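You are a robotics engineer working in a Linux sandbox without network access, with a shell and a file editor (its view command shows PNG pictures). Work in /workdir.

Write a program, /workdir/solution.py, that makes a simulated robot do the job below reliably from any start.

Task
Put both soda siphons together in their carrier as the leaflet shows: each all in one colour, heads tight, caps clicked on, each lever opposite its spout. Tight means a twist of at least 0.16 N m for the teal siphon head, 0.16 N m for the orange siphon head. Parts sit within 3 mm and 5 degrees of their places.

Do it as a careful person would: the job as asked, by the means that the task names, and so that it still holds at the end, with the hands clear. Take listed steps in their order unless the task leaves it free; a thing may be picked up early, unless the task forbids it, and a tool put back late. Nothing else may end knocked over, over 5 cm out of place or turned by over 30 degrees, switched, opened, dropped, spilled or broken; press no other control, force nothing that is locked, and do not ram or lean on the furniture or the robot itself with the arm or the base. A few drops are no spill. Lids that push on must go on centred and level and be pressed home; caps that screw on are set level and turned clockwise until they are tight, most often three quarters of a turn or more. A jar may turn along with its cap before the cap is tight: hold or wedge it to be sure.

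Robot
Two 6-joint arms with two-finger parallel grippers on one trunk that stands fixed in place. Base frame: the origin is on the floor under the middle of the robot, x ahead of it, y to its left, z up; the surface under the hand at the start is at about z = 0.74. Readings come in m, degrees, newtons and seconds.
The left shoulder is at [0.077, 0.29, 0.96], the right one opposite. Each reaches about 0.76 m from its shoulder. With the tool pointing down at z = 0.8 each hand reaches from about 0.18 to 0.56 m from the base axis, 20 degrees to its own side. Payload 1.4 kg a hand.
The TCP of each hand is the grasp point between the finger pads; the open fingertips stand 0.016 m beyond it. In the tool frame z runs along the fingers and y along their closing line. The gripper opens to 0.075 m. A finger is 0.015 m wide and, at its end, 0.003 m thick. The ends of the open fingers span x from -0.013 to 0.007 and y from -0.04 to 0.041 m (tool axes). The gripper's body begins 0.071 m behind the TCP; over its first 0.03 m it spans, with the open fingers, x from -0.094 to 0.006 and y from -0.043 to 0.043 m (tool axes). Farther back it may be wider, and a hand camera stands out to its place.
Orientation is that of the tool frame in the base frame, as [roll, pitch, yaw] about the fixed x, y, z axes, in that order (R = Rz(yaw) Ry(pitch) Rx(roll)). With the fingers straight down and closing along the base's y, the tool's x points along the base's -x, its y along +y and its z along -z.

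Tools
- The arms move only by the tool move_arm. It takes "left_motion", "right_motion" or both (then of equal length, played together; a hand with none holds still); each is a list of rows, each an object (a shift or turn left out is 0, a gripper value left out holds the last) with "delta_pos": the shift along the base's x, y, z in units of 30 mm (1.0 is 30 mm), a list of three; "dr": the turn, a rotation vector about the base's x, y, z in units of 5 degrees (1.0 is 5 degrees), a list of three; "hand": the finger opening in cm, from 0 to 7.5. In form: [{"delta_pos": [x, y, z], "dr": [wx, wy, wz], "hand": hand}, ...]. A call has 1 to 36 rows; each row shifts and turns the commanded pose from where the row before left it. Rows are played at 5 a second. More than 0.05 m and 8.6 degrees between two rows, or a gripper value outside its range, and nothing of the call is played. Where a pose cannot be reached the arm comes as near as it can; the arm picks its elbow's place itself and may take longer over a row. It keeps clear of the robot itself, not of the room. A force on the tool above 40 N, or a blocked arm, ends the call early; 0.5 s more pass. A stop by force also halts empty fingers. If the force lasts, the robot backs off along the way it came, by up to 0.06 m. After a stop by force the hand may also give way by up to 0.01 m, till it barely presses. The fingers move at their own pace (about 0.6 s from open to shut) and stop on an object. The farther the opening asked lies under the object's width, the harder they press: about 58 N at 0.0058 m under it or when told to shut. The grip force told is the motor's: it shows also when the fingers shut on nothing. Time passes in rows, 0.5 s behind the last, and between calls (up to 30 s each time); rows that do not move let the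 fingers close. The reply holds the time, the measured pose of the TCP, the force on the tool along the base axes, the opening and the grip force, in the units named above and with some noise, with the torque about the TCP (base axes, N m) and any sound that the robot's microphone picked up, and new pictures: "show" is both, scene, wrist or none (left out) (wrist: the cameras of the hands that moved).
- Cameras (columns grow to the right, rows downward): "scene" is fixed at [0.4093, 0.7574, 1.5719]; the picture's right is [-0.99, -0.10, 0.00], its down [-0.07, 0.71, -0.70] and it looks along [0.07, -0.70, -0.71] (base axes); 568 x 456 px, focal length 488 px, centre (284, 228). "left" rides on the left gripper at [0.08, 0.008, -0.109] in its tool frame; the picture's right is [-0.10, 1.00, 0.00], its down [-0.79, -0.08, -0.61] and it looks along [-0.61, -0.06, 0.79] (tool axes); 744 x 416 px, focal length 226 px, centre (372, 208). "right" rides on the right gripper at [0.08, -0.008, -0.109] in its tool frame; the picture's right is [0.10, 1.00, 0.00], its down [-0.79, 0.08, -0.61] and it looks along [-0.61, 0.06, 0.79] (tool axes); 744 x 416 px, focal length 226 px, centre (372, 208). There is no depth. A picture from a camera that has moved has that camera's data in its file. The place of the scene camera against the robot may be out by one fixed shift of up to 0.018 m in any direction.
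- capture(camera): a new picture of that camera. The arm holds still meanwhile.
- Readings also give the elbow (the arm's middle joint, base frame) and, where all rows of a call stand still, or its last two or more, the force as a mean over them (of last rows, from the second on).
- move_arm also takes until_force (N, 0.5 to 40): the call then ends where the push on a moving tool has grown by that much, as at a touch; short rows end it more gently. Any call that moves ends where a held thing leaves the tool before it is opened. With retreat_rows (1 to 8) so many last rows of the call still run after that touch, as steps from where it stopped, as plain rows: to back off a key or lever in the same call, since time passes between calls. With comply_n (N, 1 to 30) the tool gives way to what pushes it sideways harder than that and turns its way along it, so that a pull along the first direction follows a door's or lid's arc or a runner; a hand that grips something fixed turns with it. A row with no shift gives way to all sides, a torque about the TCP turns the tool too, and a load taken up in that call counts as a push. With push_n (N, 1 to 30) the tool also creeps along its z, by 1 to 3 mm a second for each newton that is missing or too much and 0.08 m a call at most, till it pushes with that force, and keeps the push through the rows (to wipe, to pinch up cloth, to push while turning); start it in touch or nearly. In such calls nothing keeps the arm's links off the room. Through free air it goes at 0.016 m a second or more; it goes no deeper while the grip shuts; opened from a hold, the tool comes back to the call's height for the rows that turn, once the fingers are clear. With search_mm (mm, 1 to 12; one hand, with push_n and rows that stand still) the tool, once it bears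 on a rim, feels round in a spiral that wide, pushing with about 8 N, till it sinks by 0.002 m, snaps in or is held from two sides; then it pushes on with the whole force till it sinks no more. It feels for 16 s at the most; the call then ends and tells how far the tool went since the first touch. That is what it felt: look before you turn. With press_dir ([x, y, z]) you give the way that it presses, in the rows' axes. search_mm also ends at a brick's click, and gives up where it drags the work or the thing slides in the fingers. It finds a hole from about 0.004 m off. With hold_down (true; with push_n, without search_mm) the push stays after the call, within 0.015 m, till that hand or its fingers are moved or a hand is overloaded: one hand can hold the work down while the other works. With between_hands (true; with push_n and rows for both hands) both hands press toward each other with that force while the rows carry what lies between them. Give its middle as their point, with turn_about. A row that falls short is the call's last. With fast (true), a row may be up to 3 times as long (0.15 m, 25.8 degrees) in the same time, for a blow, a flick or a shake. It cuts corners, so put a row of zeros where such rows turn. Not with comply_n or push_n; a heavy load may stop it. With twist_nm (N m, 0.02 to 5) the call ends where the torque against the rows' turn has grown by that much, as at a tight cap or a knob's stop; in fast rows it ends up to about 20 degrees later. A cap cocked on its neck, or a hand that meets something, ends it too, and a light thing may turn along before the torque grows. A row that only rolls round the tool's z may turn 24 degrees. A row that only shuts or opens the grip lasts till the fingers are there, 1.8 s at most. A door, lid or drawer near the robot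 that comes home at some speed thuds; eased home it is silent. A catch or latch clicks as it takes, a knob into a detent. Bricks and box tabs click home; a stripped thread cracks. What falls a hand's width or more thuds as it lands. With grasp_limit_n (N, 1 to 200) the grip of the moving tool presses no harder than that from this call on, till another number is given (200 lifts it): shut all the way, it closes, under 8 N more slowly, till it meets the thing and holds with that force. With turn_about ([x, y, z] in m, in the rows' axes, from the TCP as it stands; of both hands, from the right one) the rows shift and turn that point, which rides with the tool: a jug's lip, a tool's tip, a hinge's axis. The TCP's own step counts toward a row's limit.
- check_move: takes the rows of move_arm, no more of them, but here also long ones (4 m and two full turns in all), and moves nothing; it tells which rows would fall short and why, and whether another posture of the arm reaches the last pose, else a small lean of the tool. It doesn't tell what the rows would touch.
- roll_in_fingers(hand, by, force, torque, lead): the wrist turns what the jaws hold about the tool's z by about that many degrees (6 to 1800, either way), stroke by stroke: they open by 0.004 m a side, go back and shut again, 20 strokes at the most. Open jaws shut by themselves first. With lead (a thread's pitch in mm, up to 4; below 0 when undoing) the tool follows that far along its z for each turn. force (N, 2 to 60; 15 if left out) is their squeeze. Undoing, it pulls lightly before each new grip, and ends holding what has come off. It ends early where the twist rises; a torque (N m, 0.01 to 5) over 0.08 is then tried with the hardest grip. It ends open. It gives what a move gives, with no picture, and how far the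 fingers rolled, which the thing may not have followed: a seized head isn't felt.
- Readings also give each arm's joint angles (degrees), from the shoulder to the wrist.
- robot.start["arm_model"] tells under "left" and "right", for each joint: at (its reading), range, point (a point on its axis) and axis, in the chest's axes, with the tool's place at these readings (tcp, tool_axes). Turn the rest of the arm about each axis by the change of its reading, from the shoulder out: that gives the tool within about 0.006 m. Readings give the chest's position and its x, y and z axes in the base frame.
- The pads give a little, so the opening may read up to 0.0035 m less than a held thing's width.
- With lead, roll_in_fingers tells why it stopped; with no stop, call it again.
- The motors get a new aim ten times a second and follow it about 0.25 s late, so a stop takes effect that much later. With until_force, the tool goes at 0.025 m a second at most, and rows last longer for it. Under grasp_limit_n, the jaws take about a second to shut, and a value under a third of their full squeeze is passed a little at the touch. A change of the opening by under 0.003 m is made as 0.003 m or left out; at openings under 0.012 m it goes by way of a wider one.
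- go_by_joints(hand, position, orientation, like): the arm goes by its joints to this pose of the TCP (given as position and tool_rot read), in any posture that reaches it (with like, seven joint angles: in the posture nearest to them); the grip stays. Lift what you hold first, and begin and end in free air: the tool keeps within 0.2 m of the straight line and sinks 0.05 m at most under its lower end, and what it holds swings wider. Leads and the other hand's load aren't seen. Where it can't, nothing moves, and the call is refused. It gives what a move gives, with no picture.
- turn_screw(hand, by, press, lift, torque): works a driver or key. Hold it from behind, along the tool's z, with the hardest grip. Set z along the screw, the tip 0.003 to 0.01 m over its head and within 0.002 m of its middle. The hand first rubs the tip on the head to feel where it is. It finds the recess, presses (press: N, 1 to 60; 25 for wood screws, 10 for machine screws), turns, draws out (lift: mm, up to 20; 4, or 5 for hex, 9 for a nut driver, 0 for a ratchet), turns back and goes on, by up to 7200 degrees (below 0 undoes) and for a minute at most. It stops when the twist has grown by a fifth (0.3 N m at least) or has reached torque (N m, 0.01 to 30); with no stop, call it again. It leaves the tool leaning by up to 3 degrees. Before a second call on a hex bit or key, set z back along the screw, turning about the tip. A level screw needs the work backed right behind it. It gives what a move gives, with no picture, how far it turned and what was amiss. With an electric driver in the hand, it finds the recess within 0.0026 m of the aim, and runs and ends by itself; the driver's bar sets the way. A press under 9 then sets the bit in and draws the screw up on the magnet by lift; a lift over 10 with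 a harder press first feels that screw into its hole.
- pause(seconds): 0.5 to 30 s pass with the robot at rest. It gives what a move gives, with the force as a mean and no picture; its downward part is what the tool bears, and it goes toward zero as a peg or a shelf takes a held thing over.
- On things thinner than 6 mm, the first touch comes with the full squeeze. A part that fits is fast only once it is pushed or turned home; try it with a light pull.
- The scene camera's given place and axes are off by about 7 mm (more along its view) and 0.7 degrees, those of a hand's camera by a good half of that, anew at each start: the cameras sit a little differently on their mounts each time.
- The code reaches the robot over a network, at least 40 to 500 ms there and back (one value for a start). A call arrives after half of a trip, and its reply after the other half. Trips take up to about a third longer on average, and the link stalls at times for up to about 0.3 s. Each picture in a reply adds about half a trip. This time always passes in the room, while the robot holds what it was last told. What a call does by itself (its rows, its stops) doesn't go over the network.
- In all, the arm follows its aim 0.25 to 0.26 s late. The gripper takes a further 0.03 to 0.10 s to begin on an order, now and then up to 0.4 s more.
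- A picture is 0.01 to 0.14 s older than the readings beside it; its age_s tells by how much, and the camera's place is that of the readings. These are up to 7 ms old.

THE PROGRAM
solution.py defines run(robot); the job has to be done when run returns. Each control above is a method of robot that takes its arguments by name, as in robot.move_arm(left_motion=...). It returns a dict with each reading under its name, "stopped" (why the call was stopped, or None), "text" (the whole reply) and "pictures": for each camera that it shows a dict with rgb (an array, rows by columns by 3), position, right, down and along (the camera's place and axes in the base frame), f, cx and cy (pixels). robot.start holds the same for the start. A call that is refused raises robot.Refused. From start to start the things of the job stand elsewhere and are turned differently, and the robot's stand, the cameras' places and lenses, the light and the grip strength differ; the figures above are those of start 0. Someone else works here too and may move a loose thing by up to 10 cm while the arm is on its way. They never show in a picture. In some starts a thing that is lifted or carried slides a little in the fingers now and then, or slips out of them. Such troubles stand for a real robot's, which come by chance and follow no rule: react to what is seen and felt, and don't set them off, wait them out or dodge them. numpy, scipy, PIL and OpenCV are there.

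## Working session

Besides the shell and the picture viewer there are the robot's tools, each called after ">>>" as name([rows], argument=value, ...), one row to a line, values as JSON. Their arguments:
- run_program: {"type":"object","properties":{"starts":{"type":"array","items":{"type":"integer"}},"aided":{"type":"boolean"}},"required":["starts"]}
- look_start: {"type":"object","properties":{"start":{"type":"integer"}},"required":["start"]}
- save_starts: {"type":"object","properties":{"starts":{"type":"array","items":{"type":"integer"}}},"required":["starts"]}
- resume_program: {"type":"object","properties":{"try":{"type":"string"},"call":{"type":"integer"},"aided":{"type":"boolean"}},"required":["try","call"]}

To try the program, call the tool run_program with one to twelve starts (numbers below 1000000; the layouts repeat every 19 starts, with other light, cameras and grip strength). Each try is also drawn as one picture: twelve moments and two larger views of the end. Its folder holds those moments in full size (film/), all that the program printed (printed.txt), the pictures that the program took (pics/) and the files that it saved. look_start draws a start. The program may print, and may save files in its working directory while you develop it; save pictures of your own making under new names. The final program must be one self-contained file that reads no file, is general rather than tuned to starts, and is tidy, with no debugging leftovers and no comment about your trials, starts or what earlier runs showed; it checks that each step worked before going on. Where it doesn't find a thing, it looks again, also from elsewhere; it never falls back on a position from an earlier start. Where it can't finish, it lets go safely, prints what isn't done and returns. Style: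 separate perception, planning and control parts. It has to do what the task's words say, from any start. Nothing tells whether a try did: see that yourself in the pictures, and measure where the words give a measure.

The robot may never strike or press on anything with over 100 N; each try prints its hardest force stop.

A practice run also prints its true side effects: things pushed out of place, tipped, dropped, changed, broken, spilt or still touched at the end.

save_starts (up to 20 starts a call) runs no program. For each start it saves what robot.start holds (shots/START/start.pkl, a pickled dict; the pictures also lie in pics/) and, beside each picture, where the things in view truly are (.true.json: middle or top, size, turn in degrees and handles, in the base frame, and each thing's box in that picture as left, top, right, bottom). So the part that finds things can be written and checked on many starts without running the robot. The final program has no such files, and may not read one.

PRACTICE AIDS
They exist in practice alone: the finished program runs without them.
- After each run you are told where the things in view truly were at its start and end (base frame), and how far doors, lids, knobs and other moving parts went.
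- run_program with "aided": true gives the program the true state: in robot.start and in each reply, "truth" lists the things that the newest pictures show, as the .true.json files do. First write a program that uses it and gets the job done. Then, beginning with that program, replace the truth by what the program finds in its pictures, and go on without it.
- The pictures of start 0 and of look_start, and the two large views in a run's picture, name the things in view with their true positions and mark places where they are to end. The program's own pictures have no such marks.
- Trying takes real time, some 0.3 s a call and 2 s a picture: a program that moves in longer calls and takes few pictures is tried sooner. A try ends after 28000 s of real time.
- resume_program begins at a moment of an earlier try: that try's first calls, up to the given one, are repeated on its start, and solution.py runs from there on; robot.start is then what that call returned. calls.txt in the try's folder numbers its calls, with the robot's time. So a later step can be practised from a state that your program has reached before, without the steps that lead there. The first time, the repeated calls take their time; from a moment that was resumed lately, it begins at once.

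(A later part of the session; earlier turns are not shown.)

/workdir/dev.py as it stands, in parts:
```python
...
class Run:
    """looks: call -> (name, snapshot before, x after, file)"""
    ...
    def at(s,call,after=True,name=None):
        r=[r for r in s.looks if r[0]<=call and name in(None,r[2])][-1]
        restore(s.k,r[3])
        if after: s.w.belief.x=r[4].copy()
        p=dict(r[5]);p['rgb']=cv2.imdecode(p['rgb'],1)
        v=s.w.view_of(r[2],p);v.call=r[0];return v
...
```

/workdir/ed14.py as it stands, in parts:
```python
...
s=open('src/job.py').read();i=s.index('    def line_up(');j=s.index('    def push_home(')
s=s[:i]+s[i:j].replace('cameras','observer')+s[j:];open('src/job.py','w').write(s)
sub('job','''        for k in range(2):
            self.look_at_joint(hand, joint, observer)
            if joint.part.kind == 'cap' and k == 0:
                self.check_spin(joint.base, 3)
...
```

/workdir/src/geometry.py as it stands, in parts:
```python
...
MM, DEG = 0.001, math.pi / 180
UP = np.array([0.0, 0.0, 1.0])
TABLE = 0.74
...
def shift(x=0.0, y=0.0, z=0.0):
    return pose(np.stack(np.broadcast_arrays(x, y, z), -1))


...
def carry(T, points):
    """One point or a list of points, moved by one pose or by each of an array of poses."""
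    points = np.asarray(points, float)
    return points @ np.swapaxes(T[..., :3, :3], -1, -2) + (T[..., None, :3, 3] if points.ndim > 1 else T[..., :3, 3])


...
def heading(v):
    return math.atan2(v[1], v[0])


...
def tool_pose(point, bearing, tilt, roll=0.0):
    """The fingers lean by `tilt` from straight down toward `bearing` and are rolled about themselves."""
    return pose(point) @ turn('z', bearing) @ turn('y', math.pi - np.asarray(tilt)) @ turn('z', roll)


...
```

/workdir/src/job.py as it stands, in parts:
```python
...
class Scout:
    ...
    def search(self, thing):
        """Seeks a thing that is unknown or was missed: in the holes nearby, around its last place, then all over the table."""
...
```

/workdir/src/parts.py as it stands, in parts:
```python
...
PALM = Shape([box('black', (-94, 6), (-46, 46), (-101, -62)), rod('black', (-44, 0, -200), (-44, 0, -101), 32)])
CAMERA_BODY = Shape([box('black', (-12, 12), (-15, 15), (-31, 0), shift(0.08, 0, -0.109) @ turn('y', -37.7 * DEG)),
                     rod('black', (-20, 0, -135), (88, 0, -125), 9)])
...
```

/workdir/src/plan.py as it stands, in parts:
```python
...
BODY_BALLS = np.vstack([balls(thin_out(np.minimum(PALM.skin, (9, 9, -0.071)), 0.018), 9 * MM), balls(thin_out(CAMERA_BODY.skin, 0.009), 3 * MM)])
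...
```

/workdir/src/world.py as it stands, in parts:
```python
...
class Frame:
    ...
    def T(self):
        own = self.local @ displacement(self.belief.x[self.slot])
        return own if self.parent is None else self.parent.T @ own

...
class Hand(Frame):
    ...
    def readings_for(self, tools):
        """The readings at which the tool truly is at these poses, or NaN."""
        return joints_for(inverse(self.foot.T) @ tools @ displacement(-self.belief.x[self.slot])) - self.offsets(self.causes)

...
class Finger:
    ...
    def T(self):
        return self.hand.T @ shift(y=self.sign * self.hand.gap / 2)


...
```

View /workdir/v/a.png

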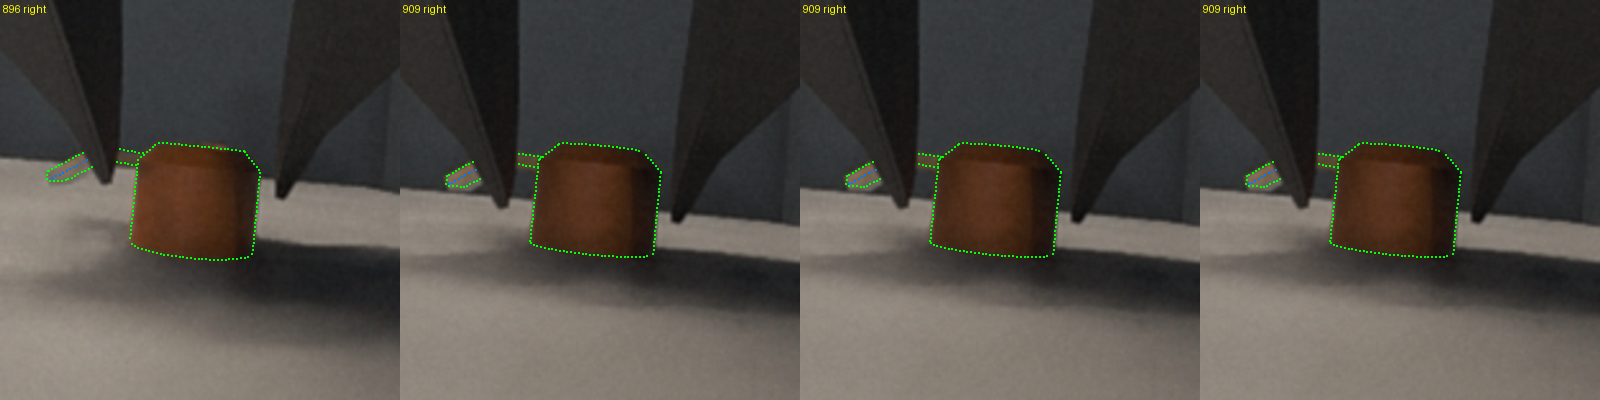

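```bash
cd /workdir && cat src/parts.py; for f in e9 e10 e11 e12 e13 e14; do echo "== $f"; cat $f.py | cut -c1-220; done; cat t87.py t88.py
```

```text
# ======================================================================================
# Models: the parts and the robot
# ======================================================================================

POCKET_Y, POCKET_FLOOR, STAND_HOLE, STAND_FLOOR = 0.062, 0.012, 0.032, 0.008
PROFILES = {
    'bottle': [(0, 0), (35.2, 0), (37.9, 3), (37.9, 78), (37, 87), (34, 95), (28.5, 102), (20.7, 108), (15.8, 114), (15.8, 138),
               (14.7, 139), (14.7, 153.6), (14, 155), (9.2, 155), (9.2, 10), (0, 10)],
    'seal': [(4.5, 0), (7.5, 0), (8.7, 2), (8.7, 7), (13.5, 7), (13.5, 15), (5.8, 15), (4.5, 13.5)],
    'tube': [(0, 0), (4, 0), (4, 130), (9, 130), (9, 142), (0, 142)],
    'head': [(15.4, 0), (20.6, 0), (20.6, 30.9), (17.7, 35.5), (16.6, 37.8), (16.6, 46.3), (12.6, 46.3), (12.6, 55.8), (6.5, 55.8),
             (6.5, 37), (15.4, 37)],
    'pin': [(0, 0), (5.2, 0), (5.8, 1.1), (5.8, 21.4), (7.8, 21.4), (7.8, 30.9), (7.4, 32), (0, 32)],
    'cap': [(13, 0), (16.8, 0), (16.8, 22.2), (11.9, 27.1), (0, 27.1), (0, 23), (13, 23)],
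}
SPOUT = [(17, 0, 31.1), (33, 0, 33.4), (44.6, 0, 27.3), (48, 0, 16.2)]
LEVER = [(-13, 20.1), (-30.7, 21.1), (-45.5, 12.5)]
LEAFLET = (420, 297, 27)
# How a part can rest on the table, the usual way first: its lean from upright, and the turns about its own axis that go with it.
RESTS = {'carrier': [(0, None)], 'stand': [(0, None)], 'bottle': [(0, None), (90, [0])], 'seal': [(0, None), (180, None), (90, [0])],
         'tube': [(87.8, [0])], 'head': [(90, [75, -75]), (107, [69, -69]), (0, None)], 'pin': [(0, None), (180, None), (85, [0])],
         'cap': [(0, None), (180, None), (90, [105, -105, 15, -15])]}
ROUND = ('bottle', 'seal', 'tube', 'pin')
WEIGHTS = {'bottle': 1.0, 'seal': 0, 'tube': 0, 'head': 0.4, 'pin': 0.2, 'cap': 0.1}


def part_shape(kind, colour):
    """A part stands on z = 0; a head's spout points along x, and a cap's lever the other way."""
    if kind == 'carrier':
        pockets = [Lathe(colour, [(0, 12), (39.4, 12), (39.4, 45), (0, 45)], shift(y=y)) for y in (POCKET_Y, -POCKET_Y)]
        return Shape([box(colour, (-55, 55), (-122, 122), (0, 45))], pockets)
    if kind == 'stand':
        return Shape([box(colour, (-55, 55), (-35, 35), (0, 8)), box(colour, (-55, 55), (-20, 20), (8, 58))])
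    if kind == 'leaflet':
        w, h, lean = LEAFLET
        return Shape([box(colour, (0, 4), (-w / 2, w / 2), (0, h), turn('y', lean * DEG))])
    solids = [Lathe(colour, PROFILES[kind])]
    if kind == 'head':
        solids += [rod('steel', a, b, 3.7) for a, b in zip(SPOUT, SPOUT[1:])]
    if kind == 'cap':
        solids += [Hull('steel', [(x, y, z + t) for x, z in ends for y in (-5, 5) for t in (0, 3)]) for ends in zip(LEVER, LEVER[1:])]
    return Shape(solids)


def resting(shape, lean, spin=0.0):
    """The pose of a shape that rests on the table, with the middle of its axis over the origin."""
    T = turn('y', lean * DEG) @ turn('z', spin * DEG) @ shift(z=-shape.middle[2])
    return shift(z=TABLE - carry(T, shape.solids[0].skin)[:, 2].min()) @ T


# Cuts through a finger: z, the far edge's x, and the thickness at the near and the far edge.
FINGER = [(16, -4.4, 2.2, 2.2), (12, -9.7, 3, 3), (-11, -27, 7.05, 4), (-27, -40, 13.7, 7), (-40, -57, 19, 12), (-51, -82, 23.5, 18)]
FINGER_NEAR = 6.2


def finger_shape(sign):
    cuts = [[(x, sign * y, z) for x, thick in ((FINGER_NEAR, near), (far_x, far)) for y in (0, thick)] for z, far_x, near, far in FINGER]
    return Shape([Hull('black', a + b) for a, b in zip(cuts, cuts[1:])] + [box('black', (-88, 6), (0, sign * 23.5), (-68, -51))])


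FINGERS = {sign: finger_shape(sign) for sign in (1, -1)}
PALM = Shape([box('black', (-94, 6), (-46, 46), (-101, -62)), rod('black', (-44, 0, -200), (-44, 0, -101), 32)])
CAMERA_BODY = Shape([box('black', (-12, 12), (-15, 15), (-31, 0), shift(0.08, 0, -0.109) @ turn('y', -37.7 * DEG)),
                     rod('black', (-20, 0, -135), (88, 0, -125), 9)])
WALL = Shape([box('paint', (-400, 1200), (-200, -20), (600, 1600))])
# The arm's links as rods: the joint that carries one, its ends and its radius.
RODS = [(1, (0, 0, 20), (0, 0, 300), 48), (2, (-25, 0, 58), (245, 0, 60), 40), (3, (0, 0, -100), (0, 0, 30), 40),
        (3, (0, 0, -74), (85, 0, -74), 34)]
LINKS = [(joint, Shape([rod('black', a, b, radius)])) for joint, a, b, radius in RODS]
== e9
exec(open('/workdir/e7.py').read().split('def script')[0])
def script(k):
    w=k.world;js=k.joints();j=js[6];part=j.part;hand=w.hands['left'];arm=k.arms[hand]
    lean=75*DEG;now=heading(hand.T[:2,2]);hi,lo=5*DEG,-45*DEG
    def say(r,l): note(l,'F',r['left_wrist_force'],'M',r['left_wrist_torque'],'pos',r['left_position'],r['left_tool_rot'],'lag',(arm.command-hand.reading)/DEG)
    def path(a,b,low): 
        n=3+int(abs(a-b)/(5*DEG));return hand.readings_for(side_grasp(part.T[:3,3],a+(b-a)*eased(n),lean,low))
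    def resync():
        r=k.robot.pause(seconds=0.5);say(r,'before')
        q=hand.joints_in(r)
        r=arm.call(k.robot.go_by_joints,hand='left',position=r['left_position'],orientation=r['left_tool_rot'],like=r['left_joint angles'])
        arm.command=q;say(r,'resynced');say(k.robot.pause(seconds=1),'pause')
    for s,(p,grip,o) in enumerate(((20,40,dict(twist_nm=0.35)),(20,40,dict(twist_nm=0.2)),(20,40,dict(twist_nm=0.1)),(28,50,dict(twist_nm=0.25)),(30,58,{}))):
        arm.run(path(now,hi,0.043))
        k.look('left')
        arm.trim(side_grasp(part.T[:3,3],hi,lean,0.041),six(MM,2*DEG))
        arm.fingers(0,grip)
        c=part.T[:3,3];note('SWING',p,grip,o);stopped=False
        try: arm.run(np.vstack([[hand.reading]*4,path(hi,lo,0.041)]),push=p,free=False,**o)
        except Setback as e: note('stopped',e);stopped=True
        now=heading(hand.T[:2,2])
        part.put(about(c,turn('z',now-hi))@part.T,j.base)
        arm.fingers(0.047)
        if stopped: resync()
        part.loosen(six(MM,(2*DEG,2*DEG,8*DEG)));j.base.loosen(six(0.7*MM,0.2*DEG));w.carrier.loosen(w.carrier.play)
        k.look('left');tell(k,hand,f'swung {p} {(now-hi)/DEG:.0f}')
        mark(k,s)
    say(k.robot.pause(seconds=1),'pause');resync()
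== e10
def script(k):
    w=k.world;js=k.joints();hand=w.hands['left']
    for b,j in zip(w.bottles,js):
        s=j.seat();b.reset(s,six((MM,MM,0),0),six((0.7*MM,0.7*MM,0),0),w.carrier)
    h=w.heads[0];j=js[6];j.place=shift(z=0.145)
    h.reset(j.seat(),six(0.2*MM,(0.3*DEG,0.3*DEG,4*DEG)),Thing.FIXED,j.base)
    for t,jj in ((w.seals[0],js[2]),(w.tubes[0],js[4])): t.found=False
    k.look('left');k.rise(hand,0.05);k.look('left');truth(k,'teal siphon')
    pin=min(w.pins,key=lambda p:abs(p.T[1,3]))
    k.insert(Joint(pin,h,shift(z=0.0333),22.5,0.3))
    truth(k,'teal siphon','pin');mark(k,'pin in')
    joint=Joint(w.caps[0],h,shift(z=0.0463),19,0.3);part=joint.part
    hand=k.bring(part,joint.goals,joint.depth+0.025).hand;arm=k.arms[hand]
    k.check_sight(hand,part,joint.base)
    watched=k.call_observer(hand,joint)
    arm.glide(joint.seat()@shift(z=joint.depth+0.006)@inverse(part.T)@hand.T)
    k.look_at_joint(hand,joint,watched);mark(k,'cap above')
    joint.depth=0.0095
    arm.glide(joint.seat()@shift(z=joint.depth+0.006)@inverse(part.T)@hand.T,step=0.004)
    k.look_at_joint(hand,joint,watched);mark(k,'cap near')
    k.enter(hand,joint,watched)
    k.look_at_joint(hand,joint,watched);truth(k,'teal');mark(k,'cap entered')
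== e11
def script(k):
    w=k.world;hand=w.hands['left'];arm=k.arms[hand];h=w.heads[0]
    joint=Joint(w.caps[0],h,shift(z=0.0463),9.5,0.3)
    arm.fingers(0,50)
    for f in (3,6,10,14,18,23):
        note('PRESS',f)
        arm.press(f)
        k.look_at_joint(hand,joint,False);truth(k,'teal','pin')
    k.look('right');mark(k,'pressed')
    k.release(hand,joint.part,h,Thing.FIXED)
    k.rise(hand,0.04);k.look_at_joint(hand,joint,True);truth(k,'teal','pin');mark(k,'released')
== e12
def script(k):
    """does the camera collide?"""
    k.survey();w=k.world;hand=w.hands['right'];arm=k.arms[hand]
    best=None
    for x in np.arange(0.45,0.66,0.02):
        for y in np.arange(-0.65,0,0.02):
            b=heading((x-0.06,y+0.3));T=tool_pose((x,y,TABLE+0.09),b,66*DEG)
            Q=hand.readings_for(shift(z=[0,-0.07])@T)
            if not np.isfinite(strain(Q)).all(): continue
            pts=carry(shift(z=-0.07)@T,hand_balls(0.02)[:,:3])
            c=min(t.shape.distance(carry(inverse(t.T),pts)).min() for t in w.known())
            if best is None or c>best[0]: best=(c,x,y,b)
    note('spot',best);c,x,y,b=best
    for lean in (66,56):
        T=tool_pose((x,y,TABLE+0.09),b,lean*DEG);k.hover(hand,shift(z=-0.05)@T,0.05,0.02);k.look('right')
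        for z in np.arange(0.065,0.012,-0.006):
            try: arm.glide(tool_pose((x,y,TABLE+z),b,lean*DEG),free=False)
            except Setback as e: note('stop',e);break
            r=arm.wait(0.5)
            note('Z',lean,f'{z/MM:.0f}',f'tcp {(hand.T[2,3]-TABLE)/MM:.1f} lean {angle_between(hand.T[:3,2],-UP)/DEG:.1f} cam {(hand.camera.T[2,3]-TABLE)/MM:.1f}',r['right_wrist_force'],r['right_wrist_torque'])
            if hand.T[2,3]-TABLE-z>0.012: break
        k.look('scene');k.look('right');k.rise(hand)
== e13
def script(k):
    """pulses and descents at long reach"""
    hand=k.world.hands['left'];arm=k.arms[hand];rng=np.random.default_rng(int(START))
    for q in ([20,52,60,18,10,30],[20,60,47,13,10,30],[20,63,38,19,10,-30]):
        q=np.array(q)*DEG;T=hand.frames(q)[6]
        for rep in range(3):
            arm.follow_route([q-np.array([rng.uniform(-10,10),15,-15,0,0,0])*DEG,hand.readings_for(shift(z=0.04)@T)])
            r0=hand.reading.copy();c0=arm.command.copy();note('ARRIVED',np.round(r0/DEG),'leads',arm.leads.mean(0),(arm.leads[0]-arm.leads[1])/2)
            arm.reset_command();note('RESET moved',(hand.reading-r0)/DEG)
            arm.trim(shift(z=0.04)@T,six((3*MM,3*MM,12*MM),4*DEG),pulses=5)
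            for m in (0.012,0.003): arm.glide(shift(z=m)@T)
            arm.trim(T,six(MM,2*DEG))
            arm.trim(pose(rng.normal(0,2*MM,3))@T,six(MM,2*DEG))
== e14
def script(k):
    """takes of far and awkward parts"""
    k.attempt(k.survey,False);w=k.world;ok=True
    siphons=[(part.shape, w.carrier.T @ shift(0, y, POCKET_FLOOR + z), 0) for y in (POCKET_Y, -POCKET_Y) for part, z in ((w.bottles[0], 0), (w.heads[0], Thread.SEAT))]
    for part in (*w.heads,*w.pins,*w.caps):
        if part.middle[0]<0.63: continue
        leg=any_take(w,part)
        if leg is None: note('NOLEG',part.name);continue
        if not leg.makeshift and leg.hand.readings_for(leg.tool)[2]>48*DEG: continue
        for n in range(3):
            def move():
                k.review([part])
                if part.kind=='cap' and abs(part.T[2,2])>0.5: k.read_spin(part)
                for _ in range(2):
                    if part.parent not in k.arms: k.take_anyhow(part)
                truth(k,part.kind)
                k.put_aside(part);truth(k,part.kind)
            ok=k.attempt(move,not ok)
            if ok: break
exec(open('/workdir/dev.py').read())
import re
for run in sys.argv[1:]:
    r=Run(run);L=open(f'runs/{r.name}/log.txt').read()
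    m=re.search(r'^ *(\d+) .* take orange cap (.*)',L,re.M)
    if not m: print(run,'no take');continue
    c=int(m[1]);r.at(c+8);w=r.w;part=w.caps[1];hand=w.hands['right'];r.at(c+5)
    print(r.name,c,m[2],'offsets',hand.offsets(hand.causes)/DEG, 'foot',hand.foot.T[:3,3]*1000, 'cap',part.T[:3,3]*1000)
    b0=heading(part.T[:3,3]-hand.foot.T[:3,3]);out=np.array([math.cos(b0),math.sin(b0),0])
    for roll in (0,15,30):
      for h in (0.014,0.019):
        for q2 in (30,33,37):
            best=None
            for tilt in np.arange(44,75,1.):
                ds=np.arange(-0.03,0.02,0.0005)
                G=tool_pose(part.T[:3,3]+np.outer(ds,out)+h*UP,b0,tilt*DEG,roll*DEG)@shift(0.0044,0,-0.016)
                q=hand.readings_for(G);ok=np.nan_to_num(q[:,2])>q2*DEG
                if not ok.any(): continue
                k=np.nonzero(ok)[0][-1];cam=(carry(G[k],BODY_BALLS[:,:3])[:,2]-BODY_BALLS[:,3]).min()-TABLE
                if cam>0.004 and (best is None or ds[k]>best[0]): best=(ds[k],tilt,cam)
            print(f'  roll {roll} h {h*1000:.0f} q2 {q2}: tip beyond axis {best[0]*1000:.1f} tilt {best[1]} cam {best[2]*1000:.1f}' if best else None)
exec(open('/workdir/dev.py').read())
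import re
for run in sys.argv[1:]:
    r=Run(run);L=open(f'runs/{r.name}/log.txt').read()
    m=re.search(r'^ *(\d+) .* take orange cap (.*)',L,re.M)
    c=int(m[1]);r.at(c+5);w=r.w;part=w.caps[1];hand=w.hands['right'];ob=in_the_way(w,hand,part)
    b0=heading(part.T[:3,3]-hand.foot.T[:3,3]);out=np.array([math.cos(b0),math.sin(b0),0])
    for roll in (0,10,20,30):
      for h in (0.022,0.024,0.026,0.028):
        for q2 in (31.5,34):
            best=None
            for tilt in np.arange(44,75,1.):
                ds=np.arange(-0.03,0.02,0.0005)
                G=tool_pose(part.T[:3,3]+np.outer(ds,out)+h*UP,b0,tilt*DEG,roll*DEG)@shift(0.0044,0,-0.016)
                q=hand.readings_for(G);ok=np.nan_to_num(q[:,2])>q2*DEG
                if not ok.any(): continue
                k=np.nonzero(ok)[0][-1];cam=(carry(G[k],BODY_BALLS[:,:3])[:,2]-BODY_BALLS[:,3]).min()-TABLE
                if cam>0.003 and (best is None or ds[k]>best[0]): best=(ds[k],tilt,cam,G[k])
            T,wd,cost=rate_pinches(hand,part,best[3][None],ob);a,b,sk=pinches(part,T)
            print(f'  roll {roll} h {h*1000:.0f} q2 {q2}: beyond {best[0]*1000:.1f} tilt {best[1]} cam {best[2]*1000:.1f} cost {cost[0]:.1f} awk {awkwardness(hand,T,PINCH_RISE)[0]:.1f}',np.round(sk[:,0]/DEG),np.round((a[0,2]-TABLE)/MM),np.round((b[0,2]-TABLE)/MM))
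```

```bash
cd /workdir && grep -l "spot (" runs/*/log.txt; for f in $(grep -l "spot (" runs/*/log.txt); do grep -h " Z \| stop " $f | cut -c1-150; done; python3 t87.py 034_start204
```

```text
runs/025_start1/log.txt
runs/025_start2/log.txt
runs/025_start6/log.txt
  42   93.1 Z 66 65 tcp 62.5 lean 65.6 cam 34.8 [-1.5, 1.2, 0.9] [0.02, 0.0, 0.01]
  44   96.0 Z 66 59 tcp 56.2 lean 65.5 cam 28.7 [-0.9, 0.9, -0.4] [0.01, 0.01, -0.01]
  46   98.8 Z 66 53 tcp 54.5 lean 66.2 cam 25.6 [0.2, -1.1, 1.5] [0.05, 0.01, -0.03]
  48  101.7 Z 66 47 tcp 47.9 lean 65.9 cam 19.5 [-1.0, 2.2, 3.8] [0.41, 0.48, -0.03]
  50  104.5 Z 66 41 tcp 46.4 lean 65.8 cam 18.2 [-4.1, 3.8, 8.8] [1.19, 1.35, -0.04]
  52  107.5 Z 66 35 tcp 45.2 lean 65.6 cam 17.5 [-5.2, 5.8, 15.1] [1.84, 2.03, -0.02]
  54  110.6 Z 66 29 tcp 44.2 lean 65.5 cam 16.7 [-7.6, 7.2, 20.5] [2.52, 2.81, -0.07]
  61  119.0 Z 56 65 tcp 64.6 lean 55.7 cam 58.8 [-1.0, 1.9, -0.3] [0.03, -0.01, 0.0]
  63  121.9 Z 56 59 tcp 61.2 lean 56.2 cam 54.1 [-1.8, 1.4, -0.5] [-0.01, -0.02, -0.03]
  65  124.7 Z 56 53 tcp 54.3 lean 56.1 cam 47.5 [0.1, 0.6, 0.2] [0.05, -0.01, -0.01]
  67  127.5 Z 56 47 tcp 47.0 lean 55.9 cam 40.7 [-0.7, 1.6, -0.8] [0.0, -0.03, -0.02]
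  69  130.3 Z 56 41 tcp 41.7 lean 56.0 cam 35.2 [-0.2, 0.1, 0.6] [0.0, 0.02, 0.0]
  71  133.2 Z 56 35 tcp 35.9 lean 55.9 cam 29.5 [-0.7, 2.1, 0.2] [0.01, 0.0, -0.02]
  73  136.0 Z 56 29 tcp 28.5 lean 55.9 cam 22.3 [-0.5, 0.8, 0.4] [0.0, 0.02, 0.01]
  75  138.9 Z 56 23 tcp 21.9 lean 55.8 cam 15.9 [-0.9, 1.3, -0.3] [0.03, 0.03, -0.01]
  77  141.8 Z 56 17 tcp 20.0 lean 56.0 cam 13.3 [-0.5, 1.8, 4.0] [0.39, 0.47, -0.04]
  26   51.8 Z 66 65 tcp 66.1 lean 65.9 cam 38.0 [-1.4, 0.3, 1.2] [0.01, 0.05, 0.03]
  28   54.4 Z 66 59 tcp 63.1 lean 66.4 cam 33.7 [-0.4, -0.4, 0.7] [0.04, 0.06, 0.0]
  30   57.0 Z 66 53 tcp 53.6 lean 66.2 cam 24.6 [1.0, -0.4, -0.2] [0.04, 0.02, 0.02]
  32   59.7 Z 66 47 tcp 48.1 lean 66.2 cam 19.2 [-0.6, 1.2, 1.0] [0.03, 0.0, 0.01]
  34   62.3 Z 66 41 tcp 48.2 lean 66.4 cam 18.8 [-1.7, 0.8, 3.3] [0.16, 0.48, 0.02]
  36   65.1 Z 66 35 tcp 46.9 lean 66.4 cam 17.6 [-5.2, 1.4, 7.9] [0.47, 1.27, 0.03]
  38   68.0 Z 66 29 tcp 48.0 lean 66.9 cam 17.5 [-4.7, 2.4, 9.1] [0.57, 1.64, 0.03]
  45   76.1 Z 56 65 tcp 66.8 lean 56.1 cam 60.4 [-2.7, 1.9, 0.2] [0.0, -0.02, 0.03]
  47   78.8 Z 56 59 tcp 59.8 lean 55.9 cam 53.9 [-0.7, 0.2, 0.1] [0.02, 0.03, 0.04]
  49   81.4 Z 56 53 tcp 59.3 lean 56.9 cam 51.0 [-0.1, 0.4, 1.0] [-0.03, -0.03, 0.01]
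  51   84.2 Z 56 47 tcp 53.1 lean 57.2 cam 44.2 [-0.4, -0.3, 0.9] [-0.01, -0.01, 0.04]
  53   87.0 Z 56 41 tcp 45.9 lean 56.5 cam 38.5 [1.4, 0.1, 0.6] [0.01, 0.03, 0.0]
  55   89.7 Z 56 35 tcp 38.7 lean 56.6 cam 31.2 [-2.6, 0.7, 0.9] [-0.02, -0.01, 0.01]
  57   92.3 Z 56 29 tcp 30.1 lean 56.4 cam 23.0 [0.2, 0.9, 0.5] [-0.04, 0.05, 0.03]
  59   94.9 Z 56 23 tcp 22.3 lean 55.6 cam 16.9 [0.8, 0.5, 0.2] [0.0, 0.03, -0.01]
  61   97.6 Z 56 17 tcp 19.8 lean 56.0 cam 13.6 [-1.2, 0.9, 0.8] [0.01, 0.02, -0.05]
034_start204 890 right lean 55 at [ 0.75 -0.52  0.74] q [-18.  84.  32.   8.  -1.  -3.] offsets [-0.02  0.82 -0.34  1.69 -0.33  4.23] foot [  61.58 -295.66  959.78] cap [ 751.03 -522.55  740.  ]
  roll 0 h 14 q2 30: tip beyond axis -14.5 tilt 53.0 cam 6.4
  roll 0 h 14 q2 33: tip beyond axis -16.5 tilt 53.0 cam 6.4
  roll 0 h 14 q2 37: tip beyond axis -20.0 tilt 53.0 cam 6.4
  roll 0 h 19 q2 30: tip beyond axis -8.0 tilt 55.0 cam 5.1
  roll 0 h 19 q2 33: tip beyond axis -10.5 tilt 55.0 cam 5.1
  roll 0 h 19 q2 37: tip beyond axis -13.5 tilt 55.0 cam 5.1
  roll 15 h 14 q2 30: tip beyond axis -14.0 tilt 53.0 cam 6.3
  roll 15 h 14 q2 33: tip beyond axis -16.0 tilt 53.0 cam 6.3
  roll 15 h 14 q2 37: tip beyond axis -19.0 tilt 53.0 cam 6.3
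  roll 15 h 19 q2 30: tip beyond axis -7.5 tilt 55.0 cam 5.1
  roll 15 h 19 q2 33: tip beyond axis -9.5 tilt 55.0 cam 5.1
  roll 15 h 19 q2 37: tip beyond axis -13.0 tilt 55.0 cam 5.1
  roll 30 h 14 q2 30: tip beyond axis -6.0 tilt 55.0 cam 5.7
  roll 30 h 14 q2 33: tip beyond axis -8.0 tilt 55.0 cam 5.7
  roll 30 h 14 q2 37: tip beyond axis -11.5 tilt 55.0 cam 5.7
  roll 30 h 19 q2 30: tip beyond axis 0.0 tilt 57.0 cam 5.2
  roll 30 h 19 q2 33: tip beyond axis -2.0 tilt 57.0 cam 5.2
  roll 30 h 19 q2 37: tip beyond axis -5.5 tilt 57.0 cam 5.2
```

```bash
cd /workdir && cat > t91.py <<'E'
exec(open('/workdir/dev.py').read())
for lean,z in ((66,47.5),(56,20)):
    G=tool_pose((0,0,TABLE+z*MM),0,lean*DEG)
    p=carry(G,BODY_BALLS[:,:3]);c=p[:,2]-BODY_BALLS[:,3]-TABLE;k=c.argmin()
    print(lean,z,'model balls',c.min()/MM,BODY_BALLS[k]/MM,'skin',(carry(G,CAMERA_BODY.skin)[:,2].min()-TABLE)/MM,[(carry(G,s.skin)[:,2].min()-TABLE)/MM for s in CAMERA_BODY.solids],'cam',(carry(G,(0.08,0,-0.109))[2]-TABLE)/MM)
r=Run('034_start204');r.at(896);w=r.w;part=w.caps[1];hand=w.hands['right']
print(r.R[0][2]['arm_model']['right'])
b0=heading(part.T[:3,3]-hand.foot.T[:3,3]);out=np.array([math.cos(b0),math.sin(b0),0])
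for roll in (0,20,30,45,60,90):
  for h in (0.014,0.020,0.025):
    line=[]
    for q2,camroom in ((29,0),(31,0),(31,2),(31,5)):
        best=None
        for tilt in np.arange(44,85,.25):
            ds=np.arange(-0.03,0.05,0.0005)
            G=tool_pose(part.T[:3,3]+np.outer(ds,out)+h*UP,b0,tilt*DEG,roll*DEG)@shift(-0.0009,0,-0.016)
            q=hand.readings_for(G);ok=np.nan_to_num(q[:,2])>q2*DEG
            if not ok.any(): continue
            k=np.nonzero(ok)[0][-1];cam=min(carry(G[k],CAMERA_BODY.skin)[:,2].min(),carry(G[k],PALM.skin)[:,2].min())-TABLE
            if cam>camroom*MM and (best is None or ds[k]>best[0]): best=(ds[k],tilt,cam)
        line.append(f'q2 {q2} room {camroom}: {best[0]*1000:.1f} ({best[1]:.0f})' if best else '-')
    print(f'roll {roll} h {h*1000:.0f}',*line,sep=' | ')
E
python3 t91.py
```

```text
66 47.5 model balls -3.2499144841517946 [ 108.45  -15.   -126.19    3.  ] skin -0.24991448415179196 [np.float64(-0.24991448415179196), np.float64(15.063087448765055)] cam 18.75065748385407
56 20 model balls -2.346468301199778 [ 108.45  -15.   -126.19    3.  ] skin 0.6535316988002249 [np.float64(0.6535316988002249), np.float64(12.620428508312353)] cam 14.629020673908032
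{'at': [-5.03, 13.3, 0.0, 90.92, 75.85, 89.46, -6.01], 'range': [[-148.0, 173.0], [-88.0, 118.0], [0.0, 0.0], [2.0, 175.0], [-88.0, 88.0], [2.0, 178.0], [-118.0, 118.0]], 'point': [[0.06, -0.3, -0.0409], [0.0799, -0.3017, 0.0], [0.0799, -0.3017, 0.0], [0.1404, -0.3071, 0.2569], [0.3917, -0.3292, 0.2549], [0.4309, -0.3326, 0.1808], [0.3916, -0.3288, 0.1456]], 'axis': [[0.0, 0.0, 1.0], [0.0876, 0.9962, 0.0], [0.0, 0.0, 0.0], [0.0876, 0.9962, 0.0], [0.0876, 0.9962, 0.0], [-0.9962, 0.0876, 0.0012], [-0.0004, 0.0094, -1.0]], 'slides': [False, False, False, False, False, False, False], 'tcp': [0.3475, -0.3284, 0.0146], 'tool_axes': [[-0.9999, -0.0171, 0.0003], [-0.0171, 0.9998, 0.0094], [-0.0004, 0.0094, -1.0]]}
roll 0 h 14 | q2 29 room 0: -4.0 (57) | q2 31 room 0: -5.0 (57) | q2 31 room 2: -6.5 (57) | q2 31 room 5: -9.5 (56)
roll 0 h 20 | q2 29 room 0: 2.0 (59) | q2 31 room 0: 1.0 (59) | q2 31 room 2: -1.0 (58) | q2 31 room 5: -4.0 (58)
roll 0 h 25 | q2 29 room 0: 6.5 (61) | q2 31 room 0: 5.5 (61) | q2 31 room 2: 4.0 (60) | q2 31 room 5: 1.0 (59)
roll 20 h 14 | q2 29 room 0: -1.5 (58) | q2 31 room 0: -2.5 (58) | q2 31 room 2: -4.5 (57) | q2 31 room 5: -7.5 (56)
roll 20 h 20 | q2 29 room 0: 4.0 (60) | q2 31 room 0: 2.5 (60) | q2 31 room 2: 1.5 (59) | q2 31 room 5: -1.5 (58)
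roll 20 h 25 | q2 29 room 0: 9.0 (61) | q2 31 room 0: 7.5 (61) | q2 31 room 2: 5.5 (60) | q2 31 room 5: 3.0 (60)
roll 30 h 14 | q2 29 room 0: 4.0 (59) | q2 31 room 0: 3.0 (59) | q2 31 room 2: 1.0 (58) | q2 31 room 5: -2.0 (58)
roll 30 h 20 | q2 29 room 0: 9.5 (61) | q2 31 room 0: 8.5 (61) | q2 31 room 2: 6.5 (60) | q2 31 room 5: 4.0 (60)
roll 30 h 25 | q2 29 room 0: 13.5 (63) | q2 31 room 0: 12.5 (63) | q2 31 room 2: 11.0 (62) | q2 31 room 5: 9.0 (61)
roll 45 h 14 | q2 29 room 0: 16.0 (63) | q2 31 room 0: 14.5 (63) | q2 31 room 2: 13.5 (63) | q2 31 room 5: 11.0 (62)
roll 45 h 20 | q2 29 room 0: 21.0 (66) | q2 31 room 0: 19.5 (66) | q2 31 room 2: 18.5 (65) | q2 31 room 5: 16.5 (64)
roll 45 h 25 | q2 29 room 0: 24.5 (67) | q2 31 room 0: 23.5 (67) | q2 31 room 2: 22.0 (66) | q2 31 room 5: 20.5 (66)
roll 60 h 14 | q2 29 room 0: 28.0 (70) | q2 31 room 0: 27.0 (70) | q2 31 room 2: 26.0 (69) | q2 31 room 5: 23.5 (67)
roll 60 h 20 | q2 29 room 0: 31.5 (72) | q2 31 room 0: 30.5 (72) | q2 31 room 2: 29.5 (71) | q2 31 room 5: 28.5 (70)
roll 60 h 25 | q2 29 room 0: 34.5 (74) | q2 31 room 0: 33.0 (74) | q2 31 room 2: 32.5 (73) | q2 31 room 5: 31.5 (72)
roll 90 h 14 | q2 29 room 0: 30.0 (68) | q2 31 room 0: 29.0 (68) | q2 31 room 2: 28.0 (67) | q2 31 room 5: 26.0 (65)
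roll 90 h 20 | q2 29 room 0: 33.5 (72) | q2 31 room 0: 32.0 (71) | q2 31 room 2: 31.5 (70) | q2 31 room 5: 30.5 (68)
roll 90 h 25 | q2 29 room 0: 35.5 (74) | q2 31 room 0: 34.0 (73) | q2 31 room 2: 34.0 (73) | q2 31 room 5: 33.5 (72)
```

```bash
cd /workdir && cat t81.py; grep -h "take_anyhow\|SETBACK" runs/034_*/log.txt | cut -c1-120 | head -0; for d in runs/034_* runs/029_* runs/03[0-3]_*; do grep -A1 "take_anyhow" $d/log.txt | grep " take " | sed "s|^|$d |" | cut -c1-150; done | head -70
```

```text
exec(open('/workdir/t16.py').read().split('if __na'+'me__')[0])
for k,kind,i in ((3,'head',1),(8,'head',1),(13,'head',1),(14,'cap',1),(16,'cap',1),(18,'pin',0)):
    if sys.argv[1:] and str(k) not in sys.argv[1:]: continue
    w=load(k);part=getattr(w,kind+'s')[i];t0=time.time()
    leg=any_take(w,part)
    if leg:
        a,b,sk=pinches(part,leg.tool[None]);q=leg.hand.readings_for(leg.tool)
        ob=in_the_way(w,leg.hand,part)
        print(k,part.name,f'{time.time()-t0:.0f}s',leg.makeshift,leg.hand.side,f'w {leg.width/MM:.1f} tilt {angle_between(leg.tool[:3,2],-UP)/DEG:.0f} slant {leg.tool[2,1]:.2f}',np.round(q/DEG),'skews',np.round(sk[:,0]/DEG),'ends',np.round(carry(inverse(part.T),a[0])/MM),np.round(carry(inverse(part.T),b[0])/MM),
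          f'awk {awkwardness(leg.hand,leg.tool[None],PINCH_RISE)[0]:.1f} room {clearance(leg.hand,q[None],leg.gap,ob)[0]/MM:.1f} crowd {leg.crowding(part,ob):.1f} cost {rate_pinches(leg.hand,part,leg.tool[None],ob)[2][0]:.1f}',flush=True)
    else: print(k,'NONE')
runs/034_start193  465  747.9     take orange head right lean 146 at [ 0.78 -0.2   0.76] q [ 4. 82. 39.  1. 28. 47.]
runs/034_start198  443  738.3     take orange head right lean 140 at [ 0.65 -0.04  0.76] q [17. 72. 52. 18. 39. 63.]
runs/034_start203  131  225.8     take red seal left lean 54 at [0.76 0.23 0.74] q [-5. 81. 37.  7. -5. -5.]
runs/034_start204  890 1395.4     take orange cap right lean 55 at [ 0.75 -0.52  0.74] q [-18.  84.  32.   8.  -1.  -3.]
runs/034_start204  967 1485.4     take orange cap right lean 53 at [ 0.76 -0.53  0.74] q [-16.  84.  40.   2.  -1. 107.]
runs/034_start208   26   48.9     take brass pin right lean 47 at [ 0.71 -0.13  0.74] q [ 13.  79.  37.  20.  -3. -45.]
runs/034_start208  237  378.3     take red seal right lean 8 at [ 0.47 -0.23  0.74] q [ 8. 52. 79. 45.  3.  3.]
runs/031_start41   26   51.9     take orange head right lean 145 at [ 0.77 -0.21  0.76] q [ 5. 79. 45. -5. 24. 49.]
runs/031_start46   24   51.7     take orange head left lean 53 at [ 0.65 -0.04  0.76] q [-29.  70.  55.   5. -17. -54.]
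runs/031_start46   39  110.5     take orange head left lean 51 at [ 0.65 -0.04  0.76] q [-27.  70.  50.  14. -23. -64.]
runs/031_start46   48  134.8     take orange head right lean 143 at [ 0.63 -0.01  0.76] q [23. 69. 59.  5. 21. 16.]
runs/031_start51   26   58.0     take orange head right lean 52 at [ 0.76 -0.19  0.76] q [  5.  77.  43.  16.  14. -35.]
runs/031_start51   40  103.5     take orange head right lean 52 at [ 0.76 -0.19  0.76] q [  5.  76.  44.  16.  14. -35.]
runs/031_start51   48  111.5     take orange head right lean 67 at [ 0.76 -0.21  0.76] q [  7.  74.  53.   5.   4. -71.]
runs/031_start52   31   75.4     take orange cap right lean 59 at [ 0.75 -0.53  0.74] q [-18.  83.  36.   1.   9.  32.]
runs/031_start54   29   89.7     take orange cap right lean 37 at [ 0.65 -0.18  0.74] q [ 15.  67.  53.  29. -20. -39.]
runs/031_start56   26   58.5     take teal head right lean 38 at [ 0.66 -0.57  0.76] q [ -7.  76.  42.  38. -49. -76.]
runs/031_start56   61  136.9     take brass pin right lean 46 at [ 0.74 -0.16  0.74] q [ 14.  78.  37.  22.  -4. -40.]
runs/032_start22   26   55.1     take orange head right lean 145 at [ 0.78 -0.2   0.76] q [ 5. 80. 42. -2. 25. 48.]
runs/032_start32   26   56.4     take orange head right lean 52 at [ 0.77 -0.18  0.76] q [  5.  77.  43.  16.  14. -35.]
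runs/032_start32   43  104.5     take orange head right lean 68 at [ 0.78 -0.17  0.74] q [ 9. 82. 36. -5.  2. -3.]
runs/032_start46   24   55.1     take orange head left lean 49 at [ 0.65 -0.04  0.76] q [-27.  73.  46.  15. -25. -62.]
runs/032_start46   47  120.4     take orange head left lean 50 at [ 0.65 -0.04  0.76] q [-27.  71.  49.  11. -24. -59.]
runs/032_start60   26   56.3     take orange head right lean 143 at [ 0.78 -0.21  0.76] q [ 5. 80. 41. -0. 24. 51.]
runs/032_start60   50  120.7     take orange head right lean 144 at [ 0.77 -0.21  0.76] q [ 5. 78. 44. -2. 23. 49.]
runs/032_start71   31   94.0     take orange cap right lean 58 at [ 0.75 -0.53  0.74] q [-18.  83.  36.   1.   8.  31.]
runs/032_start71   63  174.3     take orange cap right lean 59 at [ 0.75 -0.53  0.74] q [-19.  83.  35.   2.  10.  32.]
runs/032_start71   92  253.9     take orange cap right lean 55 at [ 0.74 -0.53  0.74] q [-19.  82.  36.   5.   3.   2.]
runs/033_start109  882 1566.9     take orange cap right lean 58 at [ 0.76 -0.52  0.74] q [-18.  83.  35.   3.   5.  25.]
runs/033_start109  915 1621.9     take orange cap right lean 66 at [ 0.78 -0.53  0.74] q [-16.  83.  44. -14.   6.  49.]
runs/033_start109  940 1665.0     take orange cap right lean 66 at [ 0.78 -0.53  0.74] q [-20.  87.  36.  -9. -12. -60.]
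runs/033_start109  967 1733.3     take orange cap right lean 66 at [ 0.79 -0.54  0.74] q [-18.  88.  33.  -9.   8.  51.]
runs/033_start109 1036 1862.4     take orange cap right lean 67 at [ 0.78 -0.55  0.74] q [-21.  88.  35. -11. -12. -63.]
```

```bash
cd /workdir && cat t16.py | head -20; time python3 t81.py; for d in runs/034_*; do grep " take " $d/log.txt | awk -v d=$d '{print d, $0}' | python3 -c "
import sys,re
for l in sys.stdin:
    q=[float(x) for x in re.search(r'q \[(.*)\]',l)[1].split()]
    if q[2]<50: print(l[5:140].strip())
"; done
```

```text
exec(open('/workdir/dev.py').read())
SEAT={'seal':(.148,.035),'tube':(.033,.155),'head':(.145,.05),'pin':(.181,.045),'cap':(.1913,.05)}
def load(k):
    st=pickle.load(open(f'shots/{k}/start.pkl','rb'));TR={}
    for n in('scene','left','right'):
        for t in json.load(open(f'shots/{k}/pics/000_{n}.true.json'))['things']: TR[t['name'],tuple(t['centre'])]=t
    w=World(st);seed(w,TR.values())
    w.table_edge=(w.carrier.T[1,3] if w.carrier.found else -0.13)-0.64
    if not w.leaflet.found:
        V=[w.view_of(n,st['pictures'][n]) for n in w.cameras]
        for v in V: w.remember(v)
        w.leaflet.reset(Finder(w,V).leaflet_pose(),np.zeros(6),Thing.SLIDES)
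    return w
def upto(k,kind,idx):
    w=load(k)
    for group in (w.bottles,w.seals,w.tubes,w.heads,w.pins,w.caps):
        if group[0].kind in('seal','tube','pin'): group.sort(key=lambda t:-t.T[1,3])
        for i,part in enumerate(group):
            B=w.carrier.T@shift(0,POCKET_Y*(1-2*i),POCKET_FLOOR);h,rise=SEAT.get(part.kind,(0,.063));G=B@shift(z=h)@turn('z',math.pi)
            if (part.kind,i)==(kind,idx): return w,part,(G[None] if part.kind=='cap' else G@turn('z',SPINS)),rise
3 orange head 4s True right w 40.7 tilt 60 slant -0.44 [ 4. 81. 38.  3. 23. 45.] skews [10. 14.] ends [21.  1.  2.] [-20.   5.   1.] awk 0.8 room 6.5 crowd 0.9 cost 4.6
8 orange head 8s True right w 32.8 tilt 48 slant -0.38 [23. 74. 43. 22. 30. 61.] skews [14. 14.] ends [16.  2. 46.] [-16.   3.  43.] awk 0.5 room 12.1 crowd 0.5 cost 3.4
13 orange head 0s False right w 25.2 tilt 42 slant 0.34 [  8.  76.  39.  23.   3. -27.] skews [0. 0.] ends [-13.   0.  54.] [12.  1. 53.] awk 0.8 room 4.9 crowd 0.0 cost 3.3
14 orange cap 3s True right w 30.0 tilt 57 slant 0.00 [-18.  84.  31.   7.  -1.  -1.] skews [19. 14.] ends [-12. -11.  20.] [16. -3. 20.] awk 4.1 room 0.3 crowd 0.6 cost 10.8
16 orange cap 8s True right w 33.5 tilt 38 slant -0.00 [ 15.  66.  54.  27. -21. -31.] skews [0. 3.] ends [-12.  12.  20.] [ 14. -10.  20.] awk 0.1 room 11.9 crowd 0.5 cost 1.7
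18 brass pin 4s True right w 17.8 tilt 45 slant 0.44 [ 13.  75.  40.  19.  -1. -40.] skews [ 8. 10.] ends [ 1.  7. 31.] [-1. -8. 22.] awk 0.6 room 4.6 crowd 0.7 cost 3.3
034_start193  465  747.9     take orange head right lean 146 at [ 0.78 -0.2   0.76] q [ 4. 82. 39.  1. 28. 47.]
034_start195  855 1349.7   take teal cap right lean 30 at [ 0.63 -0.14  0.74] q [15. 75. 39. 41. -2. -1.]
034_start200  273  492.2   take teal head right lean 38 at [ 0.78 -0.32  0.76] q [-7. 76. 46.  6. 23. 36.]
034_start203  131  225.8     take red seal left lean 54 at [0.76 0.23 0.74] q [-5. 81. 37.  7. -5. -5.]
034_start203  530  926.1   take orange head right lean 52 at [ 0.77 -0.18  0.76] q [  5.  76.  43.  16.  14. -35.]
034_start204  890 1395.4     take orange cap right lean 55 at [ 0.75 -0.52  0.74] q [-18.  84.  32.   8.  -1.  -3.]
034_start204  967 1485.4     take orange cap right lean 53 at [ 0.76 -0.53  0.74] q [-16.  84.  40.   2.  -1. 107.]
034_start206  531  858.8   take orange head right lean 90 at [ 0.62 -0.31  0.76] q [-13.  68.  48.  48.   5. -72.]
034_start208   26   48.9     take brass pin right lean 47 at [ 0.71 -0.13  0.74] q [ 13.  79.  37.  20.  -3. -45.]
real	0m33.434s
user	0m55.689s
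sys	0m0.880s
```

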